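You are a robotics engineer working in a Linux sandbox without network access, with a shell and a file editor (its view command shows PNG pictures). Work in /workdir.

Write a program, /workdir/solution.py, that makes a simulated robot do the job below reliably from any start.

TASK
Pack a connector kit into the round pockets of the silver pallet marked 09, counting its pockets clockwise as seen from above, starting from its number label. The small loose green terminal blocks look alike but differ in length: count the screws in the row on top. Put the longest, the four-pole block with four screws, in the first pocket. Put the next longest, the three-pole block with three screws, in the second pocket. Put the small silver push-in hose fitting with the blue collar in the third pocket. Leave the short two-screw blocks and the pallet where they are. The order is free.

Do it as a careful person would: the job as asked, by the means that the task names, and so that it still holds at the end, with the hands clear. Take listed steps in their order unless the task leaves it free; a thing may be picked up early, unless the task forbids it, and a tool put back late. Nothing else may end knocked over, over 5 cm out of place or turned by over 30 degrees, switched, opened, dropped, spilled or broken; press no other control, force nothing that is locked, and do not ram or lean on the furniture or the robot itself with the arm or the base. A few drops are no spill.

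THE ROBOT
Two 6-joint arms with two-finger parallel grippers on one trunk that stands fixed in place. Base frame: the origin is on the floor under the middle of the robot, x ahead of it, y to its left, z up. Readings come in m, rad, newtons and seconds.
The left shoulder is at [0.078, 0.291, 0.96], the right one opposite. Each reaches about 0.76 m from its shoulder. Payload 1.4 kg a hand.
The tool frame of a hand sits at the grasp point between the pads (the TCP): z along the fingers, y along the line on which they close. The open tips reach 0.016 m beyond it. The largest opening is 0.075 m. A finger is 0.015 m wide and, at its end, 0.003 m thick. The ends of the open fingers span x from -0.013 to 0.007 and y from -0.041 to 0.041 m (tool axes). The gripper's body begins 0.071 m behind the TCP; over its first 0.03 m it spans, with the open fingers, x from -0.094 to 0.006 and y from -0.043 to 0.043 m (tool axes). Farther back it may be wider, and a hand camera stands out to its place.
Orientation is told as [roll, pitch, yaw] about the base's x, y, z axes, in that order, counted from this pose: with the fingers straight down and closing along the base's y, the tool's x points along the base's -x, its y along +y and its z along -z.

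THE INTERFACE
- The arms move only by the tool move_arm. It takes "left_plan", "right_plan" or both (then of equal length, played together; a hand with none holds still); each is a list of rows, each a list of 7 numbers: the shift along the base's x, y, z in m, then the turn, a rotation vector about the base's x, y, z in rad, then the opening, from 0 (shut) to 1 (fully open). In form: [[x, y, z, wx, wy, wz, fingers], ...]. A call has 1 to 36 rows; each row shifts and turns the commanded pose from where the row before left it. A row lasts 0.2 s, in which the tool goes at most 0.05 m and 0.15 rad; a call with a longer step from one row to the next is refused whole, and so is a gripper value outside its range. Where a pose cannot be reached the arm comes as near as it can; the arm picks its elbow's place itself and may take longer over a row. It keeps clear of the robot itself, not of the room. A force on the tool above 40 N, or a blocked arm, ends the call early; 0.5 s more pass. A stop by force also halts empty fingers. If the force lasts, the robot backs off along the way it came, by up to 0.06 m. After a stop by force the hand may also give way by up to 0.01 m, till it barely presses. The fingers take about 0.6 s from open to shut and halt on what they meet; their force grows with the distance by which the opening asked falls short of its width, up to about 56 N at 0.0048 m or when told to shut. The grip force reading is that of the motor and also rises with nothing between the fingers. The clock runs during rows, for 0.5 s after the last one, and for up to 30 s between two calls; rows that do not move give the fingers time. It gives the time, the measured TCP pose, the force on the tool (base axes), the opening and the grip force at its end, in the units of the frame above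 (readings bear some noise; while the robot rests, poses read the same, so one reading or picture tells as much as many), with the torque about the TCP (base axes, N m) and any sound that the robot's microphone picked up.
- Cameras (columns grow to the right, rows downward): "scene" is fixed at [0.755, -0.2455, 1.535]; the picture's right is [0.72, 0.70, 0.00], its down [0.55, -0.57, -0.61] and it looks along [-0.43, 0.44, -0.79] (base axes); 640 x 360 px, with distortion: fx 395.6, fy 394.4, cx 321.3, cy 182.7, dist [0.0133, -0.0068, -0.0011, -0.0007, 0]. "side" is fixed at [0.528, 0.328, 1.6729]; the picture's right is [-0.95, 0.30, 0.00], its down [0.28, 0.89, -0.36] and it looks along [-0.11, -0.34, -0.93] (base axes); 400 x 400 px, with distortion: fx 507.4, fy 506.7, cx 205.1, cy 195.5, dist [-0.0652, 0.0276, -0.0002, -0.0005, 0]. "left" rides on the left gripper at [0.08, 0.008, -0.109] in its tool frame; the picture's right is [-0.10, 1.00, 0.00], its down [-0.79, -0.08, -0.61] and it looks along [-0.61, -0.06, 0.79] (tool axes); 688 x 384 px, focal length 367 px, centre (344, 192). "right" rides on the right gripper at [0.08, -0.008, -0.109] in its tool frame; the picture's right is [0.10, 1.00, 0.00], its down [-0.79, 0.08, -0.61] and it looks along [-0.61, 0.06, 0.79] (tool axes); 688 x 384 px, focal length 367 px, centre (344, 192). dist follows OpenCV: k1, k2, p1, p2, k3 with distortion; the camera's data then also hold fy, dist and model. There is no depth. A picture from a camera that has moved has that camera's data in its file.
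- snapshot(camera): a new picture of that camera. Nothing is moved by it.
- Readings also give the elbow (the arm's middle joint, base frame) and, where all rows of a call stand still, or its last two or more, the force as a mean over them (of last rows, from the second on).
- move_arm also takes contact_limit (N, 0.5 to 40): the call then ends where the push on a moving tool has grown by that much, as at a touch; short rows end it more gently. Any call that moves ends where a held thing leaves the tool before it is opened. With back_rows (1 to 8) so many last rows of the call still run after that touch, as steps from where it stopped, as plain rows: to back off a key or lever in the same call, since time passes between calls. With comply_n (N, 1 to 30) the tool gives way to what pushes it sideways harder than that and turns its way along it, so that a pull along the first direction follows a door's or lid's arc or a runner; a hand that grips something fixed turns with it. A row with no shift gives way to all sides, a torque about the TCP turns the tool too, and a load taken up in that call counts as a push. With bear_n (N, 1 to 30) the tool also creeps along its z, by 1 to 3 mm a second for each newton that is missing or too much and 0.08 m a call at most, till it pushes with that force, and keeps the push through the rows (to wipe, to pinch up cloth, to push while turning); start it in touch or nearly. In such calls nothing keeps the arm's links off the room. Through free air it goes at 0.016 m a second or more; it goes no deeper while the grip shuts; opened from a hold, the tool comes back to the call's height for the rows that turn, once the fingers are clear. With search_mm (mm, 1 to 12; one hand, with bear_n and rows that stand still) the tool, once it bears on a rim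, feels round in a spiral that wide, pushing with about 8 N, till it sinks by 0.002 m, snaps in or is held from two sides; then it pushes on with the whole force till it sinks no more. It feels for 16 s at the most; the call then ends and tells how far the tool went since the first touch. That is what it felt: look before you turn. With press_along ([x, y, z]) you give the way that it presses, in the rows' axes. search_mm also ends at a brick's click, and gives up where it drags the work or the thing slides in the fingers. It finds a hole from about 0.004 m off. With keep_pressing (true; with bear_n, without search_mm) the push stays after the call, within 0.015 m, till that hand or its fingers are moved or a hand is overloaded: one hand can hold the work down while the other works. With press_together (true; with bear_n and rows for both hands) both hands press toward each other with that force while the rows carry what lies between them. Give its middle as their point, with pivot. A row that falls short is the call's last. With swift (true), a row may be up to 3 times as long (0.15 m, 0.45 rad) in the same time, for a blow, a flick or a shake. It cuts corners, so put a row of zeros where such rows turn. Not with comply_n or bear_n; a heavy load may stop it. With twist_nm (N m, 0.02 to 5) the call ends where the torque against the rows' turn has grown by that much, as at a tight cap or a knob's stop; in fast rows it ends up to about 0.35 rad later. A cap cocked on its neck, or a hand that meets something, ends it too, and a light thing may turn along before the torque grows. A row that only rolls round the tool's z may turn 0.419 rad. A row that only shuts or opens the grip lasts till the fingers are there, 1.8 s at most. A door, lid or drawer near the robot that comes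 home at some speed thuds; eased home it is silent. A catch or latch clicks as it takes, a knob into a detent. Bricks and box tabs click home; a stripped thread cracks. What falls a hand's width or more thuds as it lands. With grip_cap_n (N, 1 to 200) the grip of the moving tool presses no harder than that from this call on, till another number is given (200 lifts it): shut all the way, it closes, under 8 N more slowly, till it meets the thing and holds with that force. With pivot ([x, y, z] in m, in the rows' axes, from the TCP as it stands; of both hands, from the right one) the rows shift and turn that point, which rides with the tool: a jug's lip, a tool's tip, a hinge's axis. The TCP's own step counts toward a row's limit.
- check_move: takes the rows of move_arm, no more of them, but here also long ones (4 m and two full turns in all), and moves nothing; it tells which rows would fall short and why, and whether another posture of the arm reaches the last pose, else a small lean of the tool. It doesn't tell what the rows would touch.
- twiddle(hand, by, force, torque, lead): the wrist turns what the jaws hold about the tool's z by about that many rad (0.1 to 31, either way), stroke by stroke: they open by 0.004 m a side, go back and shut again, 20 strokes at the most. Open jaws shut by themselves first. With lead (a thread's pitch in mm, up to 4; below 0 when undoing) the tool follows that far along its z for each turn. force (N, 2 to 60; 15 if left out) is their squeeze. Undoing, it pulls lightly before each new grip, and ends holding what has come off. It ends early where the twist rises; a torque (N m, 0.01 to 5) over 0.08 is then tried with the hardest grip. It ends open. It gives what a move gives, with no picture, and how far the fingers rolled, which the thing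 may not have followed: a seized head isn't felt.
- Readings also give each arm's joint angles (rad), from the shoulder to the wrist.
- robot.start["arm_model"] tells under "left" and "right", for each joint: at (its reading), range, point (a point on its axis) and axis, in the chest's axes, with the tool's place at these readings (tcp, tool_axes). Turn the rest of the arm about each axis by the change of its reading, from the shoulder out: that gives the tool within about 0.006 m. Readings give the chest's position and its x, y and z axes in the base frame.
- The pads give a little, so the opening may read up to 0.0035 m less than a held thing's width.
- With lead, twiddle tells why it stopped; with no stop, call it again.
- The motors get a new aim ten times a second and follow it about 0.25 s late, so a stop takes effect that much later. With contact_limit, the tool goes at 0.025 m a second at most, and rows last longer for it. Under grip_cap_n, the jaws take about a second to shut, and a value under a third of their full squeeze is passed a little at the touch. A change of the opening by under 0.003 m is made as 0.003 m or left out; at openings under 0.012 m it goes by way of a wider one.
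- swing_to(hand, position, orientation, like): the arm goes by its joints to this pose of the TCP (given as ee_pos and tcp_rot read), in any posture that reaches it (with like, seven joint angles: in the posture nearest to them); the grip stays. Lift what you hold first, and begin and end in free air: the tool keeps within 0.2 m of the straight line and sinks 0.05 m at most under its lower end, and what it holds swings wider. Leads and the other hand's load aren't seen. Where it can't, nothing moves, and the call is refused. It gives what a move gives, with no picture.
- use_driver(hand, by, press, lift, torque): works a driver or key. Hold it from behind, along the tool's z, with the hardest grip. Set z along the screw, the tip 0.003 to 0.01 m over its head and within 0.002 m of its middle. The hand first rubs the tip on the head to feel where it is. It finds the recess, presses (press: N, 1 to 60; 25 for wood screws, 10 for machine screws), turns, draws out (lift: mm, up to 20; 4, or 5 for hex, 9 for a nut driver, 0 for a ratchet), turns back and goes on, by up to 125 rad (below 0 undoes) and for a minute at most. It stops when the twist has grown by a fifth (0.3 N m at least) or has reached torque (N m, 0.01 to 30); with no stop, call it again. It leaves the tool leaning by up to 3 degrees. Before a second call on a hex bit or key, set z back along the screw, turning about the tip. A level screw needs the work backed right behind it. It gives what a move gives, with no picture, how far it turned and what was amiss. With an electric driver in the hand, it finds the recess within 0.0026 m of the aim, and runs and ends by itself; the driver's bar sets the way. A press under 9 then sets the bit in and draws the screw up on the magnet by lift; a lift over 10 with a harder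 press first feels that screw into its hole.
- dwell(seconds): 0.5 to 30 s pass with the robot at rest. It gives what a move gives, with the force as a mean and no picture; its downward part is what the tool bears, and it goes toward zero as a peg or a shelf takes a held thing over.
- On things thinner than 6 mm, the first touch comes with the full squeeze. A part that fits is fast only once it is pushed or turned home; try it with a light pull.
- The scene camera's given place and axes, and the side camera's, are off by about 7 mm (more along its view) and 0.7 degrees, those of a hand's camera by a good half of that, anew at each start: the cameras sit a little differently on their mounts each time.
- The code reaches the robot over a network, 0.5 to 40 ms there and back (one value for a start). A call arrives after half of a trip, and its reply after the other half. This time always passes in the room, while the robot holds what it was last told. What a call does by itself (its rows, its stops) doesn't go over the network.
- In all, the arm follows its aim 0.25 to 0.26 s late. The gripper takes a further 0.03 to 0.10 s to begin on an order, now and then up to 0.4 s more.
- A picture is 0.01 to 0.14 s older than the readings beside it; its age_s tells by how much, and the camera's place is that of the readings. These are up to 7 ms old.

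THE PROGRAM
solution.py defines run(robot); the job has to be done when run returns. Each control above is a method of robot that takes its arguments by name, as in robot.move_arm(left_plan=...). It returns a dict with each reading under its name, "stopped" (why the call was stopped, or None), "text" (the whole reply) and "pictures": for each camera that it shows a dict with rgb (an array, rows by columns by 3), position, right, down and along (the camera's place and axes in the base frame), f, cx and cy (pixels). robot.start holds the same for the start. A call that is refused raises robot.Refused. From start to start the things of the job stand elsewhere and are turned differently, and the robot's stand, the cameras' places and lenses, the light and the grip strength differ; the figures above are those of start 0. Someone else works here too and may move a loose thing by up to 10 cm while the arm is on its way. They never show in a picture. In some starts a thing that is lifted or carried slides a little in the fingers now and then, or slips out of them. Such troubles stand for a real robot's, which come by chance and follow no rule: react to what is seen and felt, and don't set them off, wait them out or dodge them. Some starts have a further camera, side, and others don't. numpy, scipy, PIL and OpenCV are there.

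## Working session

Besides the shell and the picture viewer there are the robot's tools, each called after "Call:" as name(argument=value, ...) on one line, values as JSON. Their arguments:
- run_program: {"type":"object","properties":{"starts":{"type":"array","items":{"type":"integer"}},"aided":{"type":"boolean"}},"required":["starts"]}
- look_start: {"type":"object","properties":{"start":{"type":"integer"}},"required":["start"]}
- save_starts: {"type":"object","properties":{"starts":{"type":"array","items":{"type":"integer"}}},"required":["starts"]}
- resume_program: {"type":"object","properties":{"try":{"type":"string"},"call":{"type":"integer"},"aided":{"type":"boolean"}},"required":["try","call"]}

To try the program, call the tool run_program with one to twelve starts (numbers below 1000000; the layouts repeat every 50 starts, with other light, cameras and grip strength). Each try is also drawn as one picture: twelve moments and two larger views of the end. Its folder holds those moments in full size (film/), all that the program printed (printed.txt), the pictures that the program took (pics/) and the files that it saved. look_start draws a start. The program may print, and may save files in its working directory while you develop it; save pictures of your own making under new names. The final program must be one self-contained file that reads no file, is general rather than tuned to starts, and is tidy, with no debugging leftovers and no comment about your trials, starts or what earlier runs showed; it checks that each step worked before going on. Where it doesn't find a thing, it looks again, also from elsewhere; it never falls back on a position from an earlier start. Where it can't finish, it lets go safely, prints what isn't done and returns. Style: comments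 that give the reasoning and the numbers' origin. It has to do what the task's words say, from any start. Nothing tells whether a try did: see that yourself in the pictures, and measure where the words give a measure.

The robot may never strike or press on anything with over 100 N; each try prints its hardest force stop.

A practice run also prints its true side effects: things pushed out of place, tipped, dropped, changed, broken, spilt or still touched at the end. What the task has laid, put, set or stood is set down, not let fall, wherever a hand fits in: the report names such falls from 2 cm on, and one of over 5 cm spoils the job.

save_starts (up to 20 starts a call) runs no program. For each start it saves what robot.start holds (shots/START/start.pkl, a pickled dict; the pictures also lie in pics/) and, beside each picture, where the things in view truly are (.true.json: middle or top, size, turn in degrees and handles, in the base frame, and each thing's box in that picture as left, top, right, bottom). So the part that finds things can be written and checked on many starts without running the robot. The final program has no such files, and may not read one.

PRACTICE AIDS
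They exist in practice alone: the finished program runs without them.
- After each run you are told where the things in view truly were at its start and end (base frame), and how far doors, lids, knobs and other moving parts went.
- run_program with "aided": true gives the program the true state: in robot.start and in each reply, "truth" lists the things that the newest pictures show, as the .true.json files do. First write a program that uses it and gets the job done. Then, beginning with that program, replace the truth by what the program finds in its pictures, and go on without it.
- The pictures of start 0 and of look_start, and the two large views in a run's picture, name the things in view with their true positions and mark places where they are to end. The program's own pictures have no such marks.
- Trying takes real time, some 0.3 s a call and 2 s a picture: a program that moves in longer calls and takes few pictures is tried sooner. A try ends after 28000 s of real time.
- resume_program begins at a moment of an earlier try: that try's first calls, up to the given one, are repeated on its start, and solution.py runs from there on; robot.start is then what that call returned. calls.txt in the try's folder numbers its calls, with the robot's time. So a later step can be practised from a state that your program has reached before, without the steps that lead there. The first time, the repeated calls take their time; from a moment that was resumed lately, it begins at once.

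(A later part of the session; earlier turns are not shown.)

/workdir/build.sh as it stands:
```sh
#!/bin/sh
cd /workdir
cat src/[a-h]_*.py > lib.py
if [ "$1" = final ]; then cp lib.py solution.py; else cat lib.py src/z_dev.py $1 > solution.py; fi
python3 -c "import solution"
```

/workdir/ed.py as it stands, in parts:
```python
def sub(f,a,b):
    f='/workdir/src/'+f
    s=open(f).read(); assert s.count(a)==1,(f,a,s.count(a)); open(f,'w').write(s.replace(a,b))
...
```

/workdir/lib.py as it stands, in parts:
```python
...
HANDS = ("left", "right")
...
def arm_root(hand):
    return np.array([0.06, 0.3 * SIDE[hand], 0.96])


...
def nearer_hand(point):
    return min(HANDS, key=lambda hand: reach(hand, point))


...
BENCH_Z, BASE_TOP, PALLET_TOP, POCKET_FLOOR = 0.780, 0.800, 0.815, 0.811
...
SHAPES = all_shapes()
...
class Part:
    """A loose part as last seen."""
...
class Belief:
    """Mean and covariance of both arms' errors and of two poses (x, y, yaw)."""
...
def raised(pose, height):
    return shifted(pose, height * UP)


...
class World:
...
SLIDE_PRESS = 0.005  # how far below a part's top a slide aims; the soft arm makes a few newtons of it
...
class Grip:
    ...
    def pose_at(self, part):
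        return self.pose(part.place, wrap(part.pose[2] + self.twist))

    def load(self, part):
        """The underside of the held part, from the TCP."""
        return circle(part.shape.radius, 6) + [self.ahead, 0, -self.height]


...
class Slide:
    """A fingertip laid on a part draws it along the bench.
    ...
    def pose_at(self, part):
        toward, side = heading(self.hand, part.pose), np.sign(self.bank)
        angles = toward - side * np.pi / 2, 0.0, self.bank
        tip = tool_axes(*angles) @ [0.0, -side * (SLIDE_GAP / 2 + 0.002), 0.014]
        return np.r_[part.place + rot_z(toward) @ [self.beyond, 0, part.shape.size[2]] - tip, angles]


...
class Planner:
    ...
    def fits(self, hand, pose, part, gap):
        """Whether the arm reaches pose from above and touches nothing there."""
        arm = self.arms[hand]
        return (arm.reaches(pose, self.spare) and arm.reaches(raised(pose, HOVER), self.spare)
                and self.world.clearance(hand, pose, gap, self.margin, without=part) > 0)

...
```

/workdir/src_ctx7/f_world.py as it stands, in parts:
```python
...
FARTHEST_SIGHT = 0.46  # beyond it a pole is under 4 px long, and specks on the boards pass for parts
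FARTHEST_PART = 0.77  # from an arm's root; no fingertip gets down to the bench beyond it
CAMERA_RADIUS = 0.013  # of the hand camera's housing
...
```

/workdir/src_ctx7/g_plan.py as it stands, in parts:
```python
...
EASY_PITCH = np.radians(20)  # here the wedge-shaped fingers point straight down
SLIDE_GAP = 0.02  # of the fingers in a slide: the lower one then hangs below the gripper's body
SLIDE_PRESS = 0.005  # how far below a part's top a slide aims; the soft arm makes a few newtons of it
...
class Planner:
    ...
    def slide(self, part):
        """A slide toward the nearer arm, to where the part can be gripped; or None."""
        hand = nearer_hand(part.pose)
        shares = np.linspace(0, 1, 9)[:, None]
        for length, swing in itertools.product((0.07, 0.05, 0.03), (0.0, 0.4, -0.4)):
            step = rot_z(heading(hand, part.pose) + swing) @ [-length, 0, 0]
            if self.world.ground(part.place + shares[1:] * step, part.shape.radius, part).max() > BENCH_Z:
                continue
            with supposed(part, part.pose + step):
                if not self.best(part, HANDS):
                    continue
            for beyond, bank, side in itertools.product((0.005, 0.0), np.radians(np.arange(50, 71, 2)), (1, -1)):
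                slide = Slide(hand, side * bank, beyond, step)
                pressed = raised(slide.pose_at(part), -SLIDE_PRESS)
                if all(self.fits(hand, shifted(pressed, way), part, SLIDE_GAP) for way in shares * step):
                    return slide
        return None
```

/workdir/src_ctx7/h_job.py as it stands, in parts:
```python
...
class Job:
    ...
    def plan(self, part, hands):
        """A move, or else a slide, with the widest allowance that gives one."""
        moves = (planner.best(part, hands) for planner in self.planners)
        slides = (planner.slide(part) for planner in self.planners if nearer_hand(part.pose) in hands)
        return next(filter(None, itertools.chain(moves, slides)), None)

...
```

View /workdir/v/setb.png

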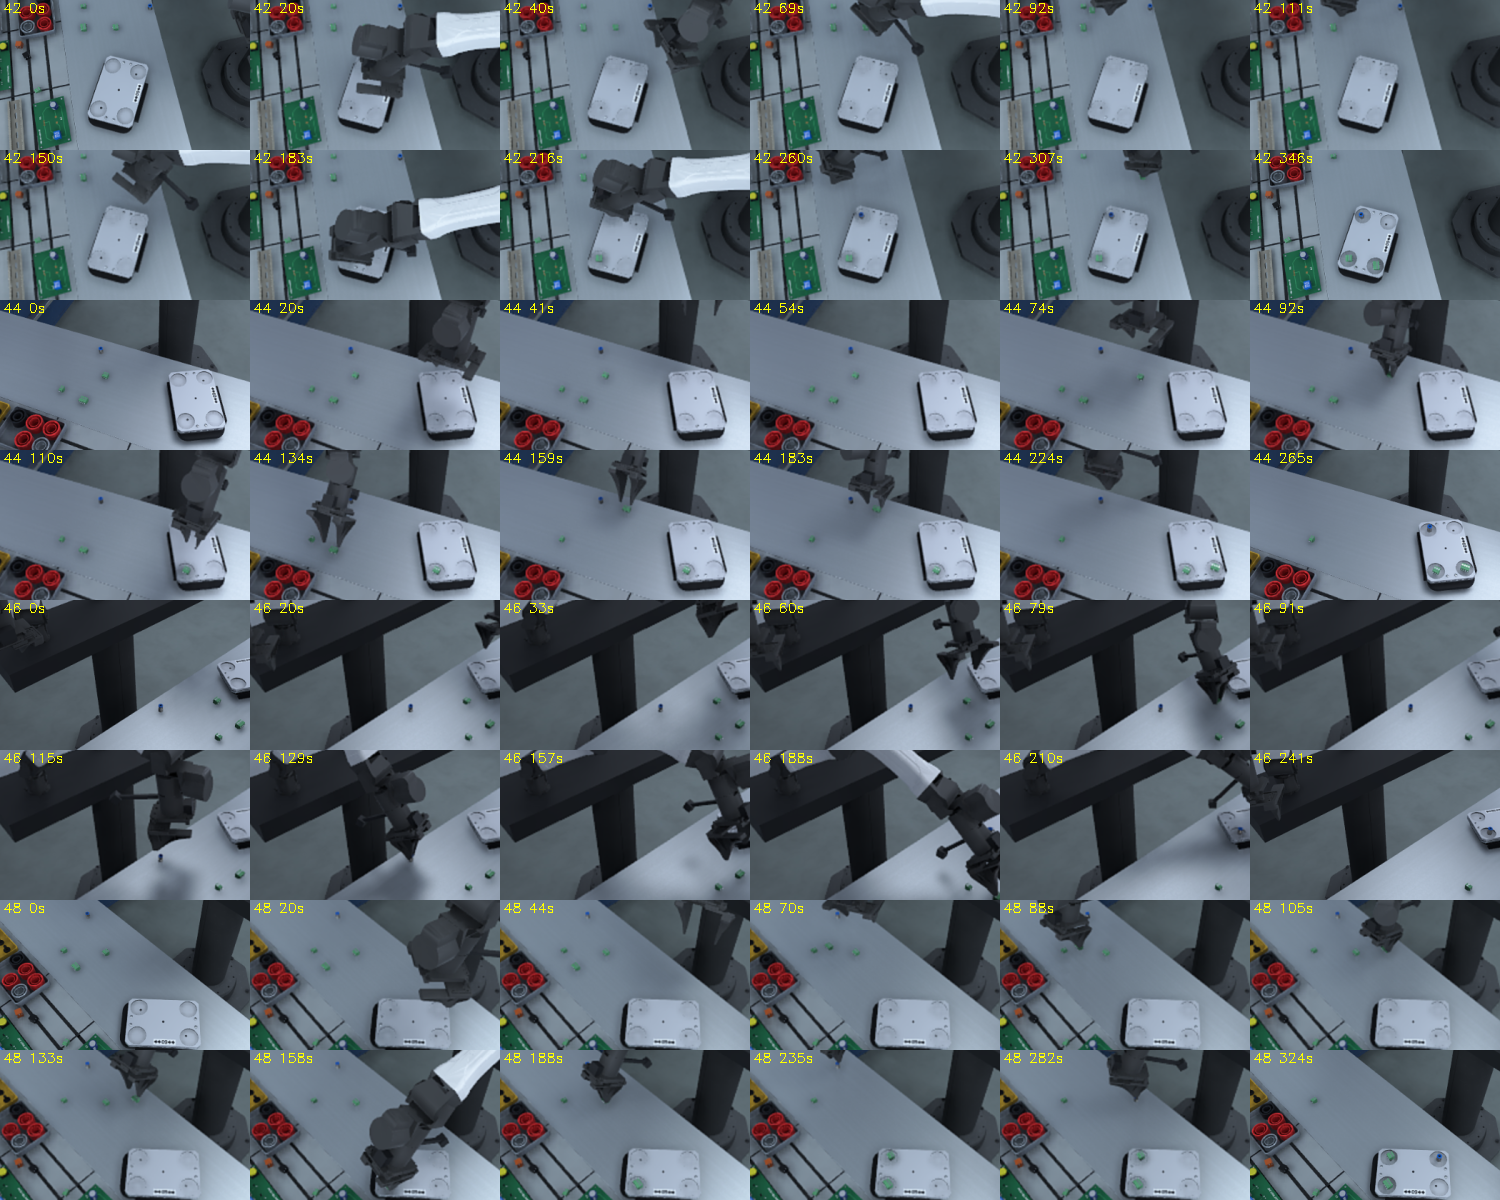

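```bash
cd /workdir && cat src/z_dev.py && ./build.sh
```

```text
# ---- DEV
import pickle, time as _time, traceback
np.set_printoptions(precision=1, suppress=True, linewidth=170)
_LOG = []; _TXT = []; _S = {}; _CALLS = []
def _say(*a): _TXT.append(f"{_S.get('t',0):6.1f} " + ' '.join(str(x) for x in a))
def _wrap(owner, name, after):
    old = owner[name] if isinstance(owner, dict) else getattr(owner, name)
    def new(*a, **k):
        r = old(*a, **k); after(r, *a, **k); return r
    if isinstance(owner, dict): owner[name] = new
    else: setattr(owner, name, new)
def _pp(p): return f"{p.shape.name[:3]}{'F'*p.shape.fallen}{'' if p.whole else '?'}({p.pose[0]*1e3:.0f},{p.pose[1]*1e3:.0f},{np.degrees(wrap(p.pose[2])):.0f}°,{p.floor*1e3-780:.0f},d{p.distance*100:.0f})"
def _fo(r, *a): _S['fo'] = f"{r[1]:.0f}/{r[2]} s={r[0].surprise if r[0] else -1:.1f}"
_wrap(globals(), 'fit_outline', _fo)
_wrap(globals(), 'sight_fingers', lambda r, b, v: _say(' fingers', r, _S['fo'], b[v.hand][6:]*1e3))
_wrap(globals(), 'sight_pallet', lambda r, b, v, *a: _say(' pallet', bool(r), _S['fo'], b['pallet']*[1e3,1e3,57.3]) if not _S['fo'].startswith('0/0') else None)
_wrap(globals(), 'label_evidence', lambda r, *a: _say(f' label {r:.2f}'))
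_wrap(Fit, 'solve', lambda r, f, *a: _S.update(fit=(f, r)))
def _rel(b, v, p):
    pt, ax = forward(v.hand, v.q + b[v.hand][:6]); yaw = np.arctan2(-ax[0,1], ax[1,1])
    return np.r_[seen_from(np.r_[pt[:2], yaw], b['part']), pt[2]-p.floor]*1e3
def _sp(r, b, v, p):
    f, e = _S['fit']; _say(' part', r, f"s={f.surprise:.1f} e={np.median(abs(e)):.2f} n={len(e)} bias={f.values[21]:.1f}", _pp(p), 'rel', _rel(b, v, p))
_wrap(globals(), 'sight_part', _sp)
_wrap(World, 'take_in', lambda r, w, v: _say(' seen', *map(_pp, r), '| kept', *[_pp(p) for p in w.parts if p not in r]))
_wrap(World, 'pocket_offset', lambda r, w, v, s: _say(' pocket', s.name, r and round(r*1e3,1)))
_wrap(Planner, 'best', lambda m, s, p, hs: _say('PLAN', s.spare, s.room, _pp(p), hs, m and (m.grip.hand, f'cost {m.cost:.1f} pitch {np.degrees(m.grip.pitch):.0f} twist {np.degrees(wrap(m.grip.twist)):.0f}', m.place*1e3)))
_wrap(Arm, 'follow', lambda r, a, ps, sp: _say(a.hand[0], 'to', ps[-1]*[1e3,1e3,1e3,57.3,57.3,57.3], 'err', (a.pose-ps[-1])*[1e3,1e3,1e3,57.3,57.3,57.3]))
_wrap(Arm, 'approach', lambda r, a, p: _say(a.hand[0], '  app', p[:3]*1e3, 'err', np.r_[seen_from(p[[0,1,3]], a.pose), a.pose[2]-p[2]]*1e3))
_wrap(Arm, 'lower_to', lambda r, a, p, **t: _say(a.hand[0], '  LOW', p[:3]*1e3, 'err', np.r_[seen_from(p[[0,1,3]], a.pose), a.pose[2]-p[2]]*1e3, np.degrees(a.pose[3:]-p[3:])))
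_wrap(Planner, 'slide', lambda m, s, p: _say('SLIDE', s.spare, s.room, _pp(p), m and (m.hand, np.degrees(m.bank), m.beyond, m.step*1e3)))
_wrap(Job, 'recover', lambda r, j: _say('RECOVERED'))
_wrap(Arm, 'set_gap', lambda r, a, g: _say(a.hand[0], f'gap {g*1e3:.1f} -> {a.gap*1e3:.1f} z {a.pose[2]*1e3:.1f}') if g < .07 else None)
def _snap(v, a):
    _LOG.append(dict(n=_S['n'], hand=a.hand, play=a.play, gap=a.gap, mean=a.belief.mean.copy(), cov=a.belief.cov.copy(), truth=_S.get('truth')))
    _say(f"SNAP {_S['n']} {a.hand}", *[f"{t['name'][:4]}{np.array(t['centre'])*1e3}" for t in _S.get('truth') or [] if 'centre' in t and t['name'][:4] in ('four','thre','push','conv')])
_wrap(Arm, 'snapshot', _snap)
def _heldlook(j, tag):
    if not j.held or not _S.get('truth'): return
    part, grip = j.held; a = j.arms[grip.hand]; v = a.snapshot(); c = j.belief.camera(v); p = a.pose
    xy = place_points(np.array([grip.ahead, 0, 0]), p[[0, 1, 3]])[:2]
    e = c.project(place_points(part.shape.painted, np.r_[xy, p[3] - grip.twist], p[2] - grip.height)).mean(0)
    x, y = e.round().astype(int); m = v.colour[part.shape.colour][max(y-45,0):y+45, x-45:x+45] > .5
    o = np.argwhere(m).mean(0)[::-1] + [x-45, max(y-45,0)] if m.any() else np.zeros(2)
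    _say(' HELD', tag, part.shape.name[:3], o - e, m.sum(), 'believed', np.r_[xy, p[2] - grip.height + part.shape.size[2]/2]*1e3, f'gap {a.gap*1e3:.1f}')
if HELDLOG := False:
    _wrap(Job, 'check_hold', lambda r, j: _heldlook(j, 'chk'))
    _rl = Job.release
    Job.release = lambda j: (_heldlook(j, 'rel'), _rl(j))
class _Robot:
    def __init__(s, r): s.r = r; s.start = r.start; s.Refused = r.Refused; _S['n'] = 0
    def __getattr__(s, k):
        def f(**kw):
            _S['n'] += 1; r = getattr(s.r, k)(**kw); _S['t'] = r.get('t', _S.get('t', 0)); _S['truth'] = r.get('truth')
            _CALLS.append((k, kw, {a: b for a, b in r.items() if a not in ('pictures',)}))
            if r.get('stopped') or 'out of reach' in r['text']: _say('STOP', r['stopped'], [l for l in r['text'].split('\n') if 'reach' in l or 'sound' in l])
            elif 'sound' in r['text']: _say('SOUND', [l for l in r['text'].split('\n') if 'sound' in l])
            return r
        return f
_run = run
def run(robot):
    t0 = _time.process_time()
    try: (globals().get('experiment') or _run)(_Robot(robot))
    except Exception: print(traceback.format_exc()[-900:])
    if robot.start.get('truth') is not None:
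        T = {t['name']: t for t in robot.snapshot(camera='scene')['truth']}; T0 = {t['name']: t for t in robot.start['truth']}
        t = T['conveyor pallet']; y = np.radians(t['yaw']); tp = np.r_[np.array(t['centre'][:2]) + rot_z(y)[:2, :2] @ [-.002, .0073], y]
        o = []
        for k, p in zip(('four-pole terminal block', 'three-pole terminal block', 'push-in fitting'), POCKETS):
            o.append(f"{k[:4]} {np.linalg.norm(seen_from(tp, T[k]['centre']) - p)*1e3:.1f}/{T[k]['centre'][2]*1e3:.0f}/{T[k]['tilt']}" if k in T else k[:4] + ' ?')
        print('VERDICT', *o)
    open('log.txt', 'w').write('\n'.join(_TXT) + '\n'); pickle.dump(_LOG, open('log.pkl', 'wb')); pickle.dump(_CALLS, open('calls.pkl', 'wb'))
    print(f"t={_S.get('t')} calls={_S['n']} pics={len(_LOG)} cpu={_time.process_time()-t0:.0f}")
```

Call:
run_program(starts=[61219], aided=true)

```text
start 61219: the program ran to its end; ended at 262 s after 143 calls; force stops 0; side effects: none; picture: runs/032_start61219/film.png
truly, at the start (base frame, m): four-pole terminal block middle [0.686, -0.06, 0.787], turned -90.0 degrees; front right pocket of pallet nine top [0.546, 0.195, 0.811], turned 170.0 degrees; three-pole terminal block middle [0.596, -0.04, 0.787], turned -90.0 degrees; front left pocket of pallet nine top [0.615, 0.182, 0.811], turned 170.0 degrees; push-in fitting middle [0.573, -0.187, 0.79], turned -93.0 degrees; rear left pocket of pallet nine top [0.594, 0.065, 0.811], turned 170.0 degrees; conveyor pallet middle [0.569, 0.137, 0.797], turned 170.0 degrees
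truly, at the end (base frame, m): four-pole terminal block middle [0.543, 0.195, 0.818], turned -102.0 degrees; front right pocket of pallet nine top [0.546, 0.195, 0.811], turned 170.0 degrees; three-pole terminal block middle [0.612, 0.183, 0.818], turned -102.0 degrees; front left pocket of pallet nine top [0.615, 0.182, 0.811], turned 170.0 degrees; push-in fitting middle [0.596, 0.067, 0.821], turned -58.0 degrees; rear left pocket of pallet nine top [0.594, 0.065, 0.811], turned 170.0 degrees; conveyor pallet middle [0.569, 0.137, 0.797], turned 170.0 degrees
The kit is packed.
VERDICT four 3.0/818/90 thre 2.6/818/90 push 3.0/821/0
t=262.2 calls=142 pics=38 cpu=13
```

View /workdir/runs/031_start61219/film.png

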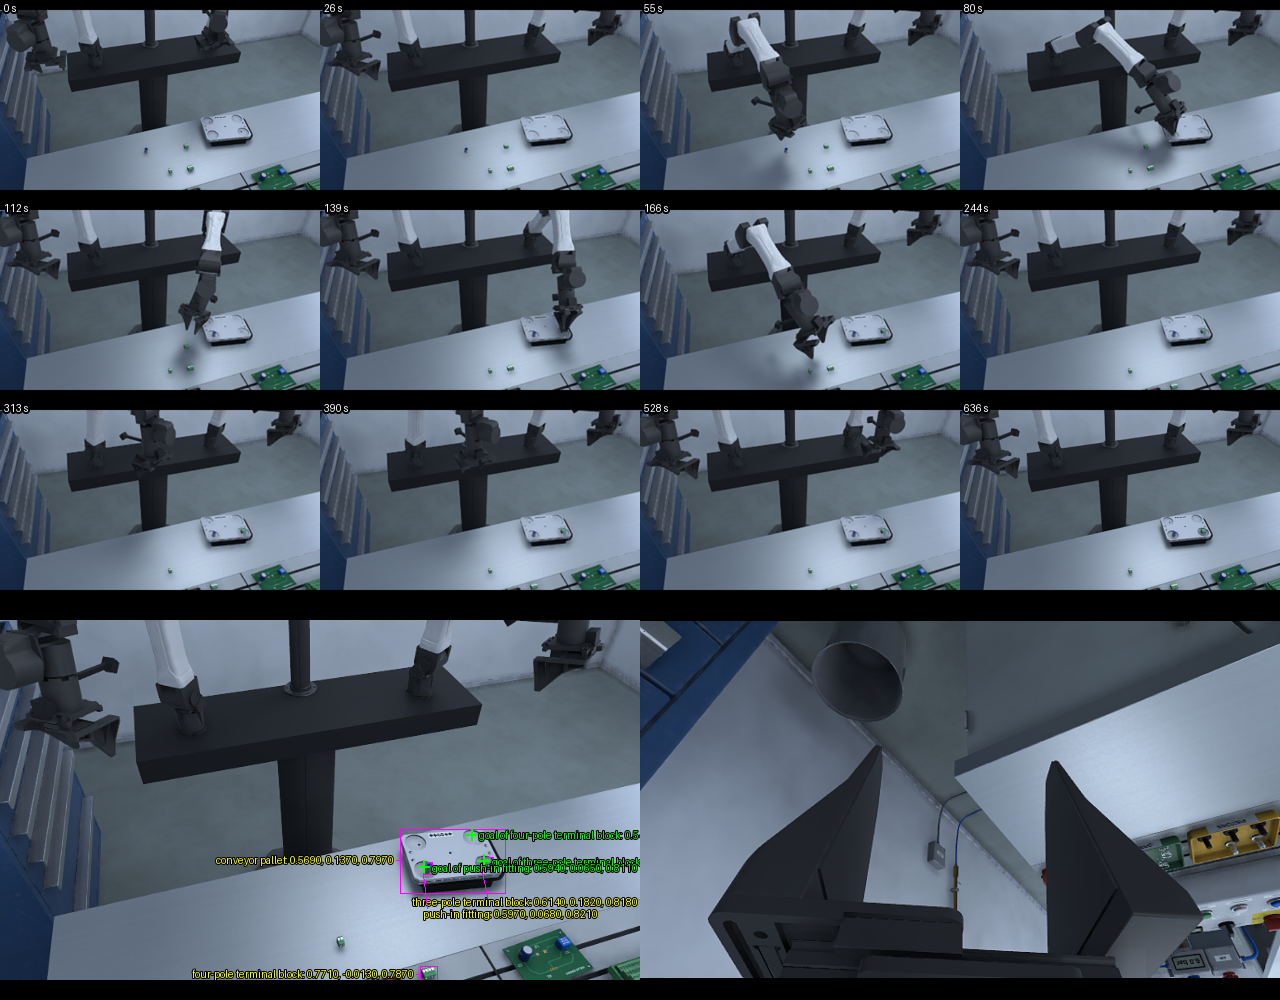

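```bash
cd /workdir && cp final_v1.py solution.py; cat x7.py | head -40; echo; cat replay.py | head -50; awk '{printf "%s:%s:%s ", $1,$2,substr($4,1,1)}' runs/031_start61219/calls.txt | cut -c1-2500; ls runs/031_start61219/pics | grep png | sort -n | tr '\n' ' '
```

```text
def experiment(robot):
    rng = np.random.default_rng(int(abs(robot.start['left_ee_pos'][0]) * 1e6) % 1000 + int(robot.start['pictures']['scene']['rgb'][:20].sum()) % 1000)
    old, done = Job.set_down, set()
    def set_down(j, pose):
        name = j.held[0].shape.name
        if pose[2] > .82 and name not in done:
            done.add(name); a = rng.uniform(0, 7); d = .0105 + .003 * (name == 'fitting')
            pose = shifted(pose, rot_z(a) @ [d, 0, 0]); _say('OFFSET', name, np.degrees(a))
        old(j, pose)
    Job.set_down = set_down
    _run(robot)

import sys,pickle,time,json
from lib import *
import lib
from mont import mont
np.set_printoptions(precision=1,suppress=True,linewidth=170)
def truepallet(T):
    t=T['conveyor pallet'];y=np.radians(t['yaw']);return np.r_[np.array(t['centre'][:2])+rot_z(y)[:2,:2]@[-.002,.0073],y]
def pe(a,b): return np.r_[(a-b)[:2]*1e3,np.degrees(wrap(a[2]-b[2],np.pi))]
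def spy():
    o=lib.fit_outline
    def f(*a):
        r=o(*a);spy.last=r;return r
    lib.fit_outline=f
spy()
def last():
    f,h,n=spy.last;return f'{h:.0f}/{n} s={f.surprise if f else -1:.1f}'
import glob,os
def pics(run): return [f for f in sorted(glob.glob(f'runs/{run}/pics/*.png')) if not os.path.basename(f).startswith('000_')]
def picof(run,n):
    L=pickle.load(open(f'runs/{run}/log.pkl','rb'));i=[l['n'] for l in L].index(n);return pics(run)[i],L[i]
def load(run,n):
    f,l=picof(run,n);j=json.load(open(f[:-4]+'.json'))
    return f,l,j
def state(run,n):
    f,l,j=load(run,n);j['rgb']=cv2.imread(f)[...,::-1].copy()
    for k in ('position','right','down','along'): j[k]=np.array(j[k])
    b=Belief();b.mean=l['mean'].copy();b.cov=l['cov'].copy()
    return b,View(l['hand'],j,l['play'],l['gap']),l
def draw(run,n,fit,outline,out):
    im=cv2.resize(cv2.imread(picof(run,n)[0]),None,fx=2,fy=2,interpolation=cv2.INTER_CUBIC)
    for p in fit.evaluate(outline)[0]: cv2.circle(im,tuple(((p+.25)*2).round().clip(-9999,9999).astype(int).tolist()),2,(0,0,255),-1)
    cv2.imwrite(out,im)
def held(run): 
    return [l['n'] for l in pickle.load(open(f'runs/{run}/log.pkl','rb')) if l['gap']<.0215 and l['gap']>.005]
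1:0.8:s 2:1.5:s 3:4.0:m 4:6.3:m 5:6.3:s 6:9.1:m 7:9.1:s 8:11.0:m 9:11.0:s 10:13.8:m 11:13.8:s 12:17.3:m 13:17.3:s 14:20.0:m 15:20.0:s 16:26.2:m 17:33.3:m 18:33.4:s 19:36.4:m 20:36.4:s 21:40.0:m 22:40.0:s 23:42.6:m 24:42.6:s 25:48.7:m 26:48.7:s 27:51.6:m 28:51.6:s 29:55.1:m 30:58.4:m 31:58.4:s 32:60.0:m 33:60.0:s 34:62.2:m 35:62.2:s 36:63.5:m 37:64.7:m 38:67.2:m 39:68.9:m 40:74.4:m 41:74.4:s 42:76.0:m 43:77.5:m 44:78.6:m 45:79.9:m 46:81.2:m 47:82.7:m 48:84.0:m 49:86.5:m 50:88.2:m 51:90.8:m 52:90.8:s 53:98.7:m 54:105.7:m 55:105.7:s 56:108.9:m 57:108.9:s 58:112.4:m 59:115.7:m 60:115.7:s 61:117.5:m 62:117.5:s 63:119.1:m 64:119.1:s 65:120.5:m 66:121.5:m 67:123.7:m 68:125.4:m 69:130.7:m 70:130.7:s 71:132.0:m 72:133.5:m 73:135.2:m 74:136.6:m 75:137.9:m 76:139.2:m 77:140.7:m 78:141.8:m 79:144.3:m 80:147.2:m 81:148.7:m 82:148.7:s 83:156.2:m 84:162.7:m 85:162.7:s 86:165.8:m 87:165.8:s 88:169.0:m 89:171.8:m 90:171.8:s 91:174.3:m 92:178.3:m 93:179.6:m 94:179.6:s 95:185.0:m 96:185.0:s 97:187.8:m 98:191.3:m 99:191.3:s 100:195.2:m 101:195.2:s 102:227.7:m 103:227.7:s 104:230.6:m 105:233.5:m 106:233.5:s 107:237.4:m 108:237.4:s 109:243.9:m 110:250.2:m 111:250.2:s 112:254.1:m 113:254.1:s 114:256.4:m 115:256.4:s 116:258.7:m 117:258.7:s 118:261.6:m 119:261.6:s 120:268.3:m 121:273.4:m 122:273.4:s 123:275.7:m 124:275.7:s 125:277.9:m 126:278.0:s 127:280.8:m 128:280.8:s 129:287.5:m 130:292.8:m 131:292.8:s 132:296.0:m 133:296.0:s 134:299.1:m 135:299.1:s 136:301.9:m 137:302.0:s 138:307.2:m 139:312.6:m 140:312.6:s 141:315.7:m 142:315.7:s 143:318.9:m 144:318.9:s 145:321.5:m 146:321.5:s 147:326.6:m 148:331.6:m 149:331.6:s 150:333.8:m 151:333.8:s 152:336.3:m 153:336.3:s 154:339.2:m 155:339.2:s 156:345.9:m 157:350.6:m 158:350.6:s 159:352.9:m 160:352.9:s 161:355.3:m 162:355.3:s 163:358.2:m 164:358.2:s 165:365.0:m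 166:370.1:m 167:370.1:s 168:373.3:m 169:373.4:s 170:376.7:m 171:376.8:s 172:379.8:m 173:379.8:s 174:385.3:m 175:390.4:m 176:390.4:s 177:393.6:m 178:393.6:s 179:396.5:m 180:396.5:s 181:399.4:m 182:399.4:s 183:402.4:m 184:407.1:m 185:407.1:s 186:444.6:m 187:451.2:m 188:451.2:s 189:453.9:m 190:456.9:m 191:456.9:s 192:462.4:m 193:468.5:m 194:468.5:s 195:475.1:m 196:481.6:m 197:481.6:s 198:485.4:m 199:485.4:s 200:487.9:m 201:487.9:s 202:490.3:m 203:490.3:s 204:493.0:m 205:493.0:s 206:499.8:m 207:504.9:m 208:504.9:s 209:507.2:m 210:507.2:s 211:509.5:m 212:509.5:s 213:512.4:m 214:512.4:s 215:519.1:m 216:524.4:m 217:524.4:s 218:527.6:m 219:527.6:s 220:530.8:m 221:530.8:s 222:533.6:m 223:
000_left.png 000_right.png 000_scene.png 000_side.png 006_left.png 008_left.png 010_left.png 013_left.png 015_left.png 018_left.png 023_right.png 025_right.png 028_right.png 030_right.png 033_right.png 035_right.png 039_right.png 041_right.png 044_right.png 052_right.png 065_right.png 070_left.png 072_left.png 076_left.png 078_left.png 081_left.png 088_left.png 103_left.png 107_right.png 110_right.png 113_right.png 118_right.png 120_right.png 124_right.png 126_right.png 129_right.png 132_right.png 134_right.png 138_left.png 140_left.png 142_left.png 145_left.png 147_left.png 151_right.png 153_right.png 155_right.png 157_right.png 161_left.png 163_left.png 165_left.png 167_left.png 171_right.png 173_right.png 175_right.png 177_right.png 181_left.png 183_left.png 185_left.png 187_left.png 191_right.png 193_right.png 195_right.png 197_right.png 201_left.png 203_left.png 205_left.png 207_left.png 211_right.png 213_right.png 215_right.png 217_right.png 220_right.png 224_left.png 227_left.png 231_right.png 234_left.png 236_left.png 238_left.png 240_left.png 242_left.png 246_right.png 248_right.png 250_right.png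 252_right.png 255_left.png 258_left.png 260_left.png 262_left.png 265_right.png 267_right.png 269_right.png 271_right.png 275_left.png 277_left.png 279_left.png 281_left.png 284_right.png 286_right.png 288_right.png 291_right.png 294_left.png 296_left.png 298_left.png 300_left.png 304_right.png 306_right.png 308_right.png 310_right.png 
```

```bash
cd /workdir && ./build.sh && python3 - <<'E'
import cv2, numpy as np
ims=[cv2.imread(f'runs/031_start61219/pics/{n}.png') for n in ('120_right','124_right','126_right','129_right')]
cv2.imwrite('v/m.png',np.vstack([np.hstack(ims[:2]),np.hstack(ims[2:])]))
E
```

```text
(no output)
```

Call:
resume_program(try="031_start61219", call=92, aided=true)

```text
start 61219: the program ran to its end; ended at 647 s after 208 calls; force stops 0; side effects: none; picture: runs/033_start61219/film.png
truly, at the start (base frame, m): four-pole terminal block middle [0.686, -0.06, 0.787], turned -90.0 degrees; front right pocket of pallet nine top [0.546, 0.195, 0.811], turned 170.0 degrees; three-pole terminal block middle [0.596, -0.04, 0.787], turned -90.0 degrees; front left pocket of pallet nine top [0.615, 0.182, 0.811], turned 170.0 degrees; push-in fitting middle [0.573, -0.187, 0.79], turned -93.0 degrees; rear left pocket of pallet nine top [0.594, 0.065, 0.811], turned 170.0 degrees; conveyor pallet middle [0.569, 0.137, 0.797], turned 170.0 degrees
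truly, at the end (base frame, m): four-pole terminal block middle [0.771, -0.013, 0.787], turned -91.0 degrees; front right pocket of pallet nine top [0.546, 0.195, 0.811], turned 170.0 degrees; three-pole terminal block middle [0.614, 0.182, 0.818], turned -102.0 degrees; front left pocket of pallet nine top [0.615, 0.182, 0.811], turned 170.0 degrees; push-in fitting middle [0.597, 0.068, 0.821], turned -55.0 degrees; rear left pocket of pallet nine top [0.594, 0.065, 0.811], turned 170.0 degrees; conveyor pallet middle [0.569, 0.137, 0.797], turned 170.0 degrees
Setback: the four-pole block is not where it seemed to be.
Setback: what is left was not found.
Not done, as what is left was not found. Not packed: four-pole block.
VERDICT four 305.8/787/90 thre 0.4/818/90 push 4.4/821/0
t=647.3 calls=207 pics=90 cpu=39
```

View /workdir/v/m.png

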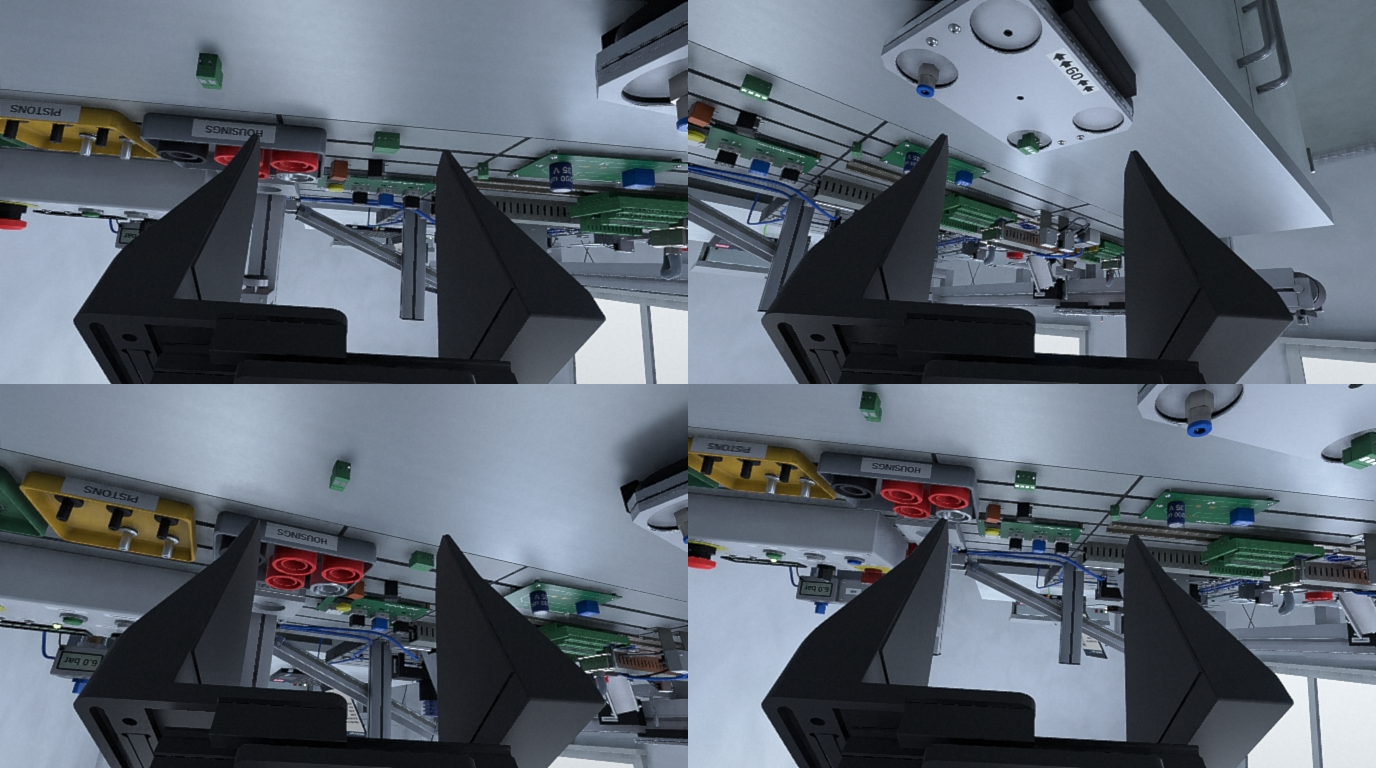

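```bash
cd /workdir && grep -n "fou[?F(]\|SLIDE" runs/033_start61219/log.txt | grep -v "SNAP" | cut -c1-200 | head -40; python3 - <<'E'
from lib import *
import pickle
L=pickle.load(open('runs/033_start61219/log.pkl','rb'))
b=Belief(); b.mean=L[-1]['mean']
print(b['left'][:6], b['right'][:6], b['pallet'])
st=pickle.load(open('shots/0/start.pkl','rb')) if __import__('os').path.exists('shots/0/start.pkl') else None
if st:
    for j in st['arm_model']['right']['joints'] if 'joints' in st['arm_model']['right'] else [st['arm_model']['right']]: print(j)
E
```

```text
24: 205.3  seen fou(768,-12,0°,0,d44) | kept two(676,-125,5°,0,d44) fit(591,70,160°,31,d29) thr(609,182,-10°,31,d28)
30: 218.7  seen | kept two(676,-125,5°,0,d44) fit(591,70,160°,31,d29) thr(609,182,-10°,31,d28) fou(768,-12,0°,0,d44)
34: 221.9  seen fit(595,78,-55°,31,d24) | kept two(676,-125,5°,0,d44) thr(609,182,-10°,31,d28) fou(768,-12,0°,0,d44)
38: 225.6  seen fit(598,79,-30°,31,d29) | kept two(676,-125,5°,0,d44) thr(609,182,-10°,31,d28) fou(768,-12,0°,0,d44)
42: 228.3  seen fit(596,79,-30°,31,d21) | kept two(676,-125,5°,0,d44) thr(609,182,-10°,31,d28) fou(768,-12,0°,0,d44)
48: 243.5  seen thr(613,194,-15°,31,d25) two(684,-117,0°,0,d36) | kept fou(768,-12,0°,0,d44) fit(596,79,-30°,31,d21)
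75: 272.7  seen two(679,-118,0°,0,d25) fou(768,-1,0°,0,d37) twoF(767,145,15°,0,d45) | kept thr(614,194,-10°,31,d26)
91: 300.0  seen two(679,-118,0°,0,d26) fou(768,-2,0°,0,d37) twoF(768,145,10°,0,d46) | kept
92: 300.0 PLAN 0.012 0.009 fou(768,-2,0°,0,d37) ('left', 'right') None
93: 300.0 PLAN 0.006 0.009 fou(768,-2,0°,0,d37) ('left', 'right') None
94: 300.0 PLAN 0.006 0.005 fou(768,-2,0°,0,d37) ('left', 'right') None
95: 300.0 PLAN 0.012 0.009 fou(704,-29,0°,0,d37) ('left', 'right') None
96: 300.0 PLAN 0.012 0.009 fou(719,-52,0°,0,d37) ('left', 'right') None
97: 300.0 PLAN 0.012 0.009 fou(698,-1,0°,0,d37) ('left', 'right') None
98: 300.0 PLAN 0.012 0.009 fou(722,-21,0°,0,d37) ('left', 'right') None
99: 300.0 PLAN 0.012 0.009 fou(733,-37,0°,0,d37) ('left', 'right') None
100: 300.0 PLAN 0.012 0.009 fou(718,-1,0°,0,d37) ('left', 'right') None
101: 300.0 PLAN 0.012 0.009 fou(741,-13,0°,0,d37) ('left', 'right') None
102: 300.0 PLAN 0.012 0.009 fou(747,-23,0°,0,d37) ('left', 'right') None
103: 300.0 PLAN 0.012 0.009 fou(738,-1,0°,0,d37) ('left', 'right') None
104: 300.0 SLIDE 0.012 0.009 fou(768,-2,0°,0,d37) None
105: 300.0 PLAN 0.006 0.009 fou(704,-29,0°,0,d37) ('left', 'right') ('right', 'cost 9.5 pitch 56 twist 10', array([542.7, 204.4, 811. ]))
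106: 300.0 PLAN 0.006 0.009 fou(719,-52,0°,0,d37) ('left', 'right') ('right', 'cost 10.3 pitch 56 twist 15', array([542.7, 204.4, 811. ]))
107: 300.0 PLAN 0.006 0.009 fou(698,-1,0°,0,d37) ('left', 'right') ('right', 'cost 11.5 pitch 56 twist 20', array([542.7, 204.4, 811. ]))
108: 300.0 PLAN 0.006 0.009 fou(722,-21,0°,0,d37) ('left', 'right') None
109: 300.0 PLAN 0.006 0.009 fou(733,-37,0°,0,d37) ('left', 'right') None
110: 300.0 PLAN 0.006 0.009 fou(718,-1,0°,0,d37) ('left', 'right') None
111: 300.0 PLAN 0.006 0.009 fou(741,-13,0°,0,d37) ('left', 'right') None
112: 300.0 PLAN 0.006 0.009 fou(747,-23,0°,0,d37) ('left', 'right') None
113: 300.0 PLAN 0.006 0.009 fou(738,-1,0°,0,d37) ('left', 'right') None
114: 300.0 SLIDE 0.006 0.009 fou(768,-2,0°,0,d37) None
115: 300.0 PLAN 0.006 0.005 fou(704,-29,0°,0,d37) ('left', 'right') ('right', 'cost 9.5 pitch 56 twist 10', array([542.7, 204.4, 811. ]))
116: 300.0 PLAN 0.006 0.005 fou(719,-52,0°,0,d37) ('left', 'right') ('right', 'cost 10.3 pitch 56 twist 15', array([542.7, 204.4, 811. ]))
117: 300.0 PLAN 0.006 0.005 fou(698,-1,0°,0,d37) ('left', 'right') ('right', 'cost 11.5 pitch 56 twist 20', array([542.7, 204.4, 811. ]))
118: 300.0 PLAN 0.006 0.005 fou(722,-21,0°,0,d37) ('left', 'right') None
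119: 300.0 PLAN 0.006 0.005 fou(733,-37,0°,0,d37) ('left', 'right') None
120: 300.0 PLAN 0.006 0.005 fou(718,-1,0°,0,d37) ('left', 'right') None
121: 300.0 PLAN 0.006 0.005 fou(741,-13,0°,0,d37) ('left', 'right') None
122: 300.0 PLAN 0.006 0.005 fou(747,-23,0°,0,d37) ('left', 'right') None
123: 300.0 PLAN 0.006 0.005 fou(738,-1,0°,0,d37) ('left', 'right') None
[ 0.02386744  0.00685692 -0.00136191  0.03267609 -0.00983826  0.03838374] [ 0.03035536  0.00688791 -0.00690471 -0.01815114 -0.02292175  0.05086682] [0.56611505 0.14115642 2.98737175]
{'at': [0.70529, 0.16336, 0.0, 1.54147, 1.43117, 1.56364, 0.7025], 'range': [[-2.58309, 3.01942], [-1.53589, 2.05949], [0.0, 0.0], [0.03491, 3.05433], [-1.53589, 1.53589], [0.03491, 3.10669], [-2.05949, 2.05949]], 'point': [[0.06, -0.3, -0.0409], [0.0752, -0.287, 0.0], [0.0752, -0.287, 0.0], [0.1079, -0.2592, 0.2605], [0.2989, -0.0966, 0.2872], [0.3293, -0.0707, 0.2134], [0.2992, -0.096, 0.1779]], 'axis': [[0.0, 0.0, 1.0], [-0.6482, 0.7614, 0.0], [0.0, 0.0, 0.0], [-0.6482, 0.7614, 0.0], [-0.6482, 0.7614, 0.0], [-0.7614, -0.6482, -0.0055], [-0.0005, 0.009, -1.0]], 'slides': [False, False, False, False, False, False, False], 'tcp': [0.2552, -0.095, 0.0469], 'tool_axes': [[-1.0, -0.0028, 0.0004], [-0.0028, 1.0, 0.009], [-0.0005, 0.009, -1.0]]}
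```

```bash
cd /workdir && sed -n 124,175p runs/033_start61219/log.txt | grep -v "PLAN\|pallet" | cut -c1-170 | head -30; cat > t46.py <<'E'
from lib import *
import lib, pickle
L=pickle.load(open('runs/033_start61219/log.pkl','rb'))
b=Belief(); b.mean=L[-1]['mean']
w=World(b)
class A(Arm):
    def __init__(s,b,h): s.belief=b; s.hand=h
arms={h:A(b,h) for h in HANDS}
sh=[s for s in SHAPES if s.poles==4][0]
for gap in (0.02,0.04,0.06,0.075):
  lib.SLIDE_GAP=gap
  for spare in (0.006,0.003,0.0):
    best=None
    for r in np.arange(0.73,0.79,0.001):
        part=Part(sh,np.r_[arm_root('right')[:2]+r*np.array([np.cos(.38),np.sin(.38)]),0],BENCH_Z,.2,True)
        P=Planner(w,arms,[],spare,.005,.002)
        ok=[(bank,side) for bank in range(50,86,2) for side in (1,-1) if P.fits('right',raised(Slide('right',side*np.radians(bank),0.0,np.zeros(3)).pose_at(part),-SLIDE_PRESS),part,gap)]
        if ok: best=(round(r,3),ok)
    print(gap,spare,best)
E
python3 t46.py
```

```text
 300.0 SLIDE 0.006 0.005 fou(768,-2,0°,0,d37) None
 308.8 r to [567.8  -3.3 910.1   2.8  42.    0. ] err [-0.4 -0.5 -0.5  0.  -0.2 -0.1]
 308.8 SNAP 51 right four[771. -13. 787.] thre[614. 182. 818.] push[597.  68. 821.] conv[569. 137. 797.]
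 308.8  seen | kept two(679,-118,0°,0,d26)
 311.6 r to [567.1  -2.5 938.8   2.9  41.9   0. ] err [-0.2  0.1 -3.4  0.1 -0.1 -0.1]
 311.6 RECOVERED
 314.5 r to [482.1  76.7 920.5  40.9  33.    0. ] err [ 0.5 -0.9 -1.1 -0.1 -0.1  0.1]
 314.5 SNAP 54 right four[771. -13. 787.] thre[614. 182. 818.] push[597.  68. 821.] conv[569. 137. 797.]
 314.5  seen | kept two(679,-118,0°,0,d26)
 318.4 r to [ 602.8 -132.4  880.2   16.4   30.     0. ] err [-0.3  0.7  0.7 -0.2 -0.1  0.1]
 318.4 SNAP 56 right four[771. -13. 787.] thre[614. 182. 818.] push[597.  68. 821.] conv[569. 137. 797.]
 318.4  seen two(680,-118,0°,0,d26) twoF(770,146,100°,0,d46) | kept
 324.9 r to [ 300.  -470.  1000.   -34.4   11.5    0. ] err [ 0.6  0.8 -1.   0.2 -0.5  0.1]
 331.5 l to [676.2 158.1 860.2 -12.2  42.    0. ] err [ 0.3  0.9  1.8  0.1 -0.   0.1]
 331.5 SNAP 59 left four[771. -13. 787.] thre[614. 182. 818.] push[597.  68. 821.] conv[569. 137. 797.]
 331.5  seen | kept two(680,-118,0°,0,d26)
 335.3 l to [449.5 156.  966.  -19.2   6.    0. ] err [-1.5  0.4 -1.7  0.1 -0.5 -0.2]
 335.3 SNAP 61 left four[771. -13. 787.] thre[614. 182. 818.] push[597.  68. 821.] conv[569. 137. 797.]
 335.3  seen | kept two(680,-118,0°,0,d26)
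 337.6 l to [532.9 161.3 947.  -15.4  18.    0. ] err [2.4 1.3 1.1 0.1 0.5 0.1]
 337.6 SNAP 63 left four[771. -13. 787.] thre[614. 182. 818.] push[597.  68. 821.] conv[569. 137. 797.]
 337.6  seen | kept two(680,-118,0°,0,d26)
 339.9 l to [584.5 100.8 920.7 -20.   30.    0. ] err [2.6 1.  2.3 0.1 0.3 0.4]
 339.9 SNAP 65 left four[771. -13. 787.] thre[614. 182. 818.] push[597.  68. 821.] conv[569. 137. 797.]
 339.9  seen | kept two(680,-118,0°,0,d26)
 342.7 l to [463.9  32.  947.  -32.6  18.    0. ] err [ 0.1 -0.3 -1.2  0.1 -0.3 -0.1]
 342.7 SNAP 67 left four[771. -13. 787.] thre[614. 182. 818.] push[597.  68. 821.] conv[569. 137. 797.]
 342.7  seen | kept two(680,-118,0°,0,d26)
 349.5 l to [ 300.   470.  1000.    34.4   11.5    0. ] err [-0.1  1.1  0.2 -0.1 -0.4  0. ]
 354.6 r to [ 449.5 -156.   966.    19.2    6.     0. ] err [ 0.1  1.4 -0.4  0.  -0.3  0.4]
0.02 0.006 (np.float64(0.757), [(74, 1), (74, -1)])
0.02 0.003 (np.float64(0.76), [(74, 1), (74, -1)])
0.02 0.0 (np.float64(0.763), [(74, 1), (74, -1)])
0.04 0.006 (np.float64(0.759), [(78, 1), (78, -1), (80, 1), (80, -1)])
0.04 0.003 (np.float64(0.762), [(78, 1), (78, -1), (80, 1), (80, -1)])
0.04 0.0 (np.float64(0.765), [(78, 1), (78, -1), (80, 1), (80, -1)])
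0.06 0.006 (np.float64(0.76), [(80, 1), (80, -1)])
0.06 0.003 (np.float64(0.763), [(80, 1), (80, -1)])
0.06 0.0 (np.float64(0.766), [(80, 1), (80, -1)])
0.075 0.006 (np.float64(0.76), [(80, 1), (80, -1)])
0.075 0.003 (np.float64(0.763), [(80, 1), (80, -1)])
0.075 0.0 (np.float64(0.766), [(80, 1), (80, -1)])
```

```bash
cd /workdir && python3 - <<'E'
from ed import sub
sub('f_world.py','FARTHEST_PART = 0.77  # from an arm\'s root; no fingertip gets down to the bench beyond it','FARTHEST_PART = 0.785  # from an arm\'s root: a fingertip gets to 0.77, and a sighting may be 0.015 off')
sub('g_plan.py','SLIDE_GAP = 0.02','SLIDE_GAP = 0.04')
sub('g_plan.py','''            for beyond, bank, side in itertools.product((0.005, 0.0), np.radians(np.arange(50, 71, 2)), (1, -1)):''',
'''            for beyond, bank, side in itertools.product((0.005, 0.0, -0.004), np.radians(np.arange(50, 79, 2)), (1, -1)):''')
sub('h_job.py','''        slides = (planner.slide(part) for planner in self.planners if nearer_hand(part.pose) in hands)''',
'''        last = [replace(self.planners[-1], spare=spare) for spare in (0.003, 0.0)]
        slides = (planner.slide(part) for planner in self.planners + last if nearer_hand(part.pose) in hands)''')
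E
./build.sh
```

```text
(no output)
```

Call:
resume_program(try="031_start61219", call=92, aided=true)

```text
start 61219: the program ran to its end; ended at 704 s after 228 calls; force stops 0; side effects: none; picture: runs/034_start61219/film.png
truly, at the start (base frame, m): four-pole terminal block middle [0.686, -0.06, 0.787], turned -90.0 degrees; front right pocket of pallet nine top [0.546, 0.195, 0.811], turned 170.0 degrees; three-pole terminal block middle [0.596, -0.04, 0.787], turned -90.0 degrees; front left pocket of pallet nine top [0.615, 0.182, 0.811], turned 170.0 degrees; push-in fitting middle [0.573, -0.187, 0.79], turned -93.0 degrees; rear left pocket of pallet nine top [0.594, 0.065, 0.811], turned 170.0 degrees; conveyor pallet middle [0.569, 0.137, 0.797], turned 170.0 degrees
truly, at the end (base frame, m): four-pole terminal block middle [0.771, -0.013, 0.787], turned -91.0 degrees; front right pocket of pallet nine top [0.546, 0.195, 0.811], turned 170.0 degrees; three-pole terminal block middle [0.614, 0.182, 0.818], turned -102.0 degrees; front left pocket of pallet nine top [0.615, 0.182, 0.811], turned 170.0 degrees; push-in fitting middle [0.597, 0.068, 0.821], turned -55.0 degrees; rear left pocket of pallet nine top [0.594, 0.065, 0.811], turned 170.0 degrees; conveyor pallet middle [0.569, 0.137, 0.797], turned 170.0 degrees
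Setback: the four-pole block is not where it seemed to be.
Setback: what is left was not found.
Setback: the four-pole block is not where it seemed to be.
Not done, as what is left was not found. Not packed: four-pole block.
VERDICT four 305.8/787/90 thre 0.4/818/90 push 4.4/821/0
t=704.0 calls=227 pics=99 cpu=57
```

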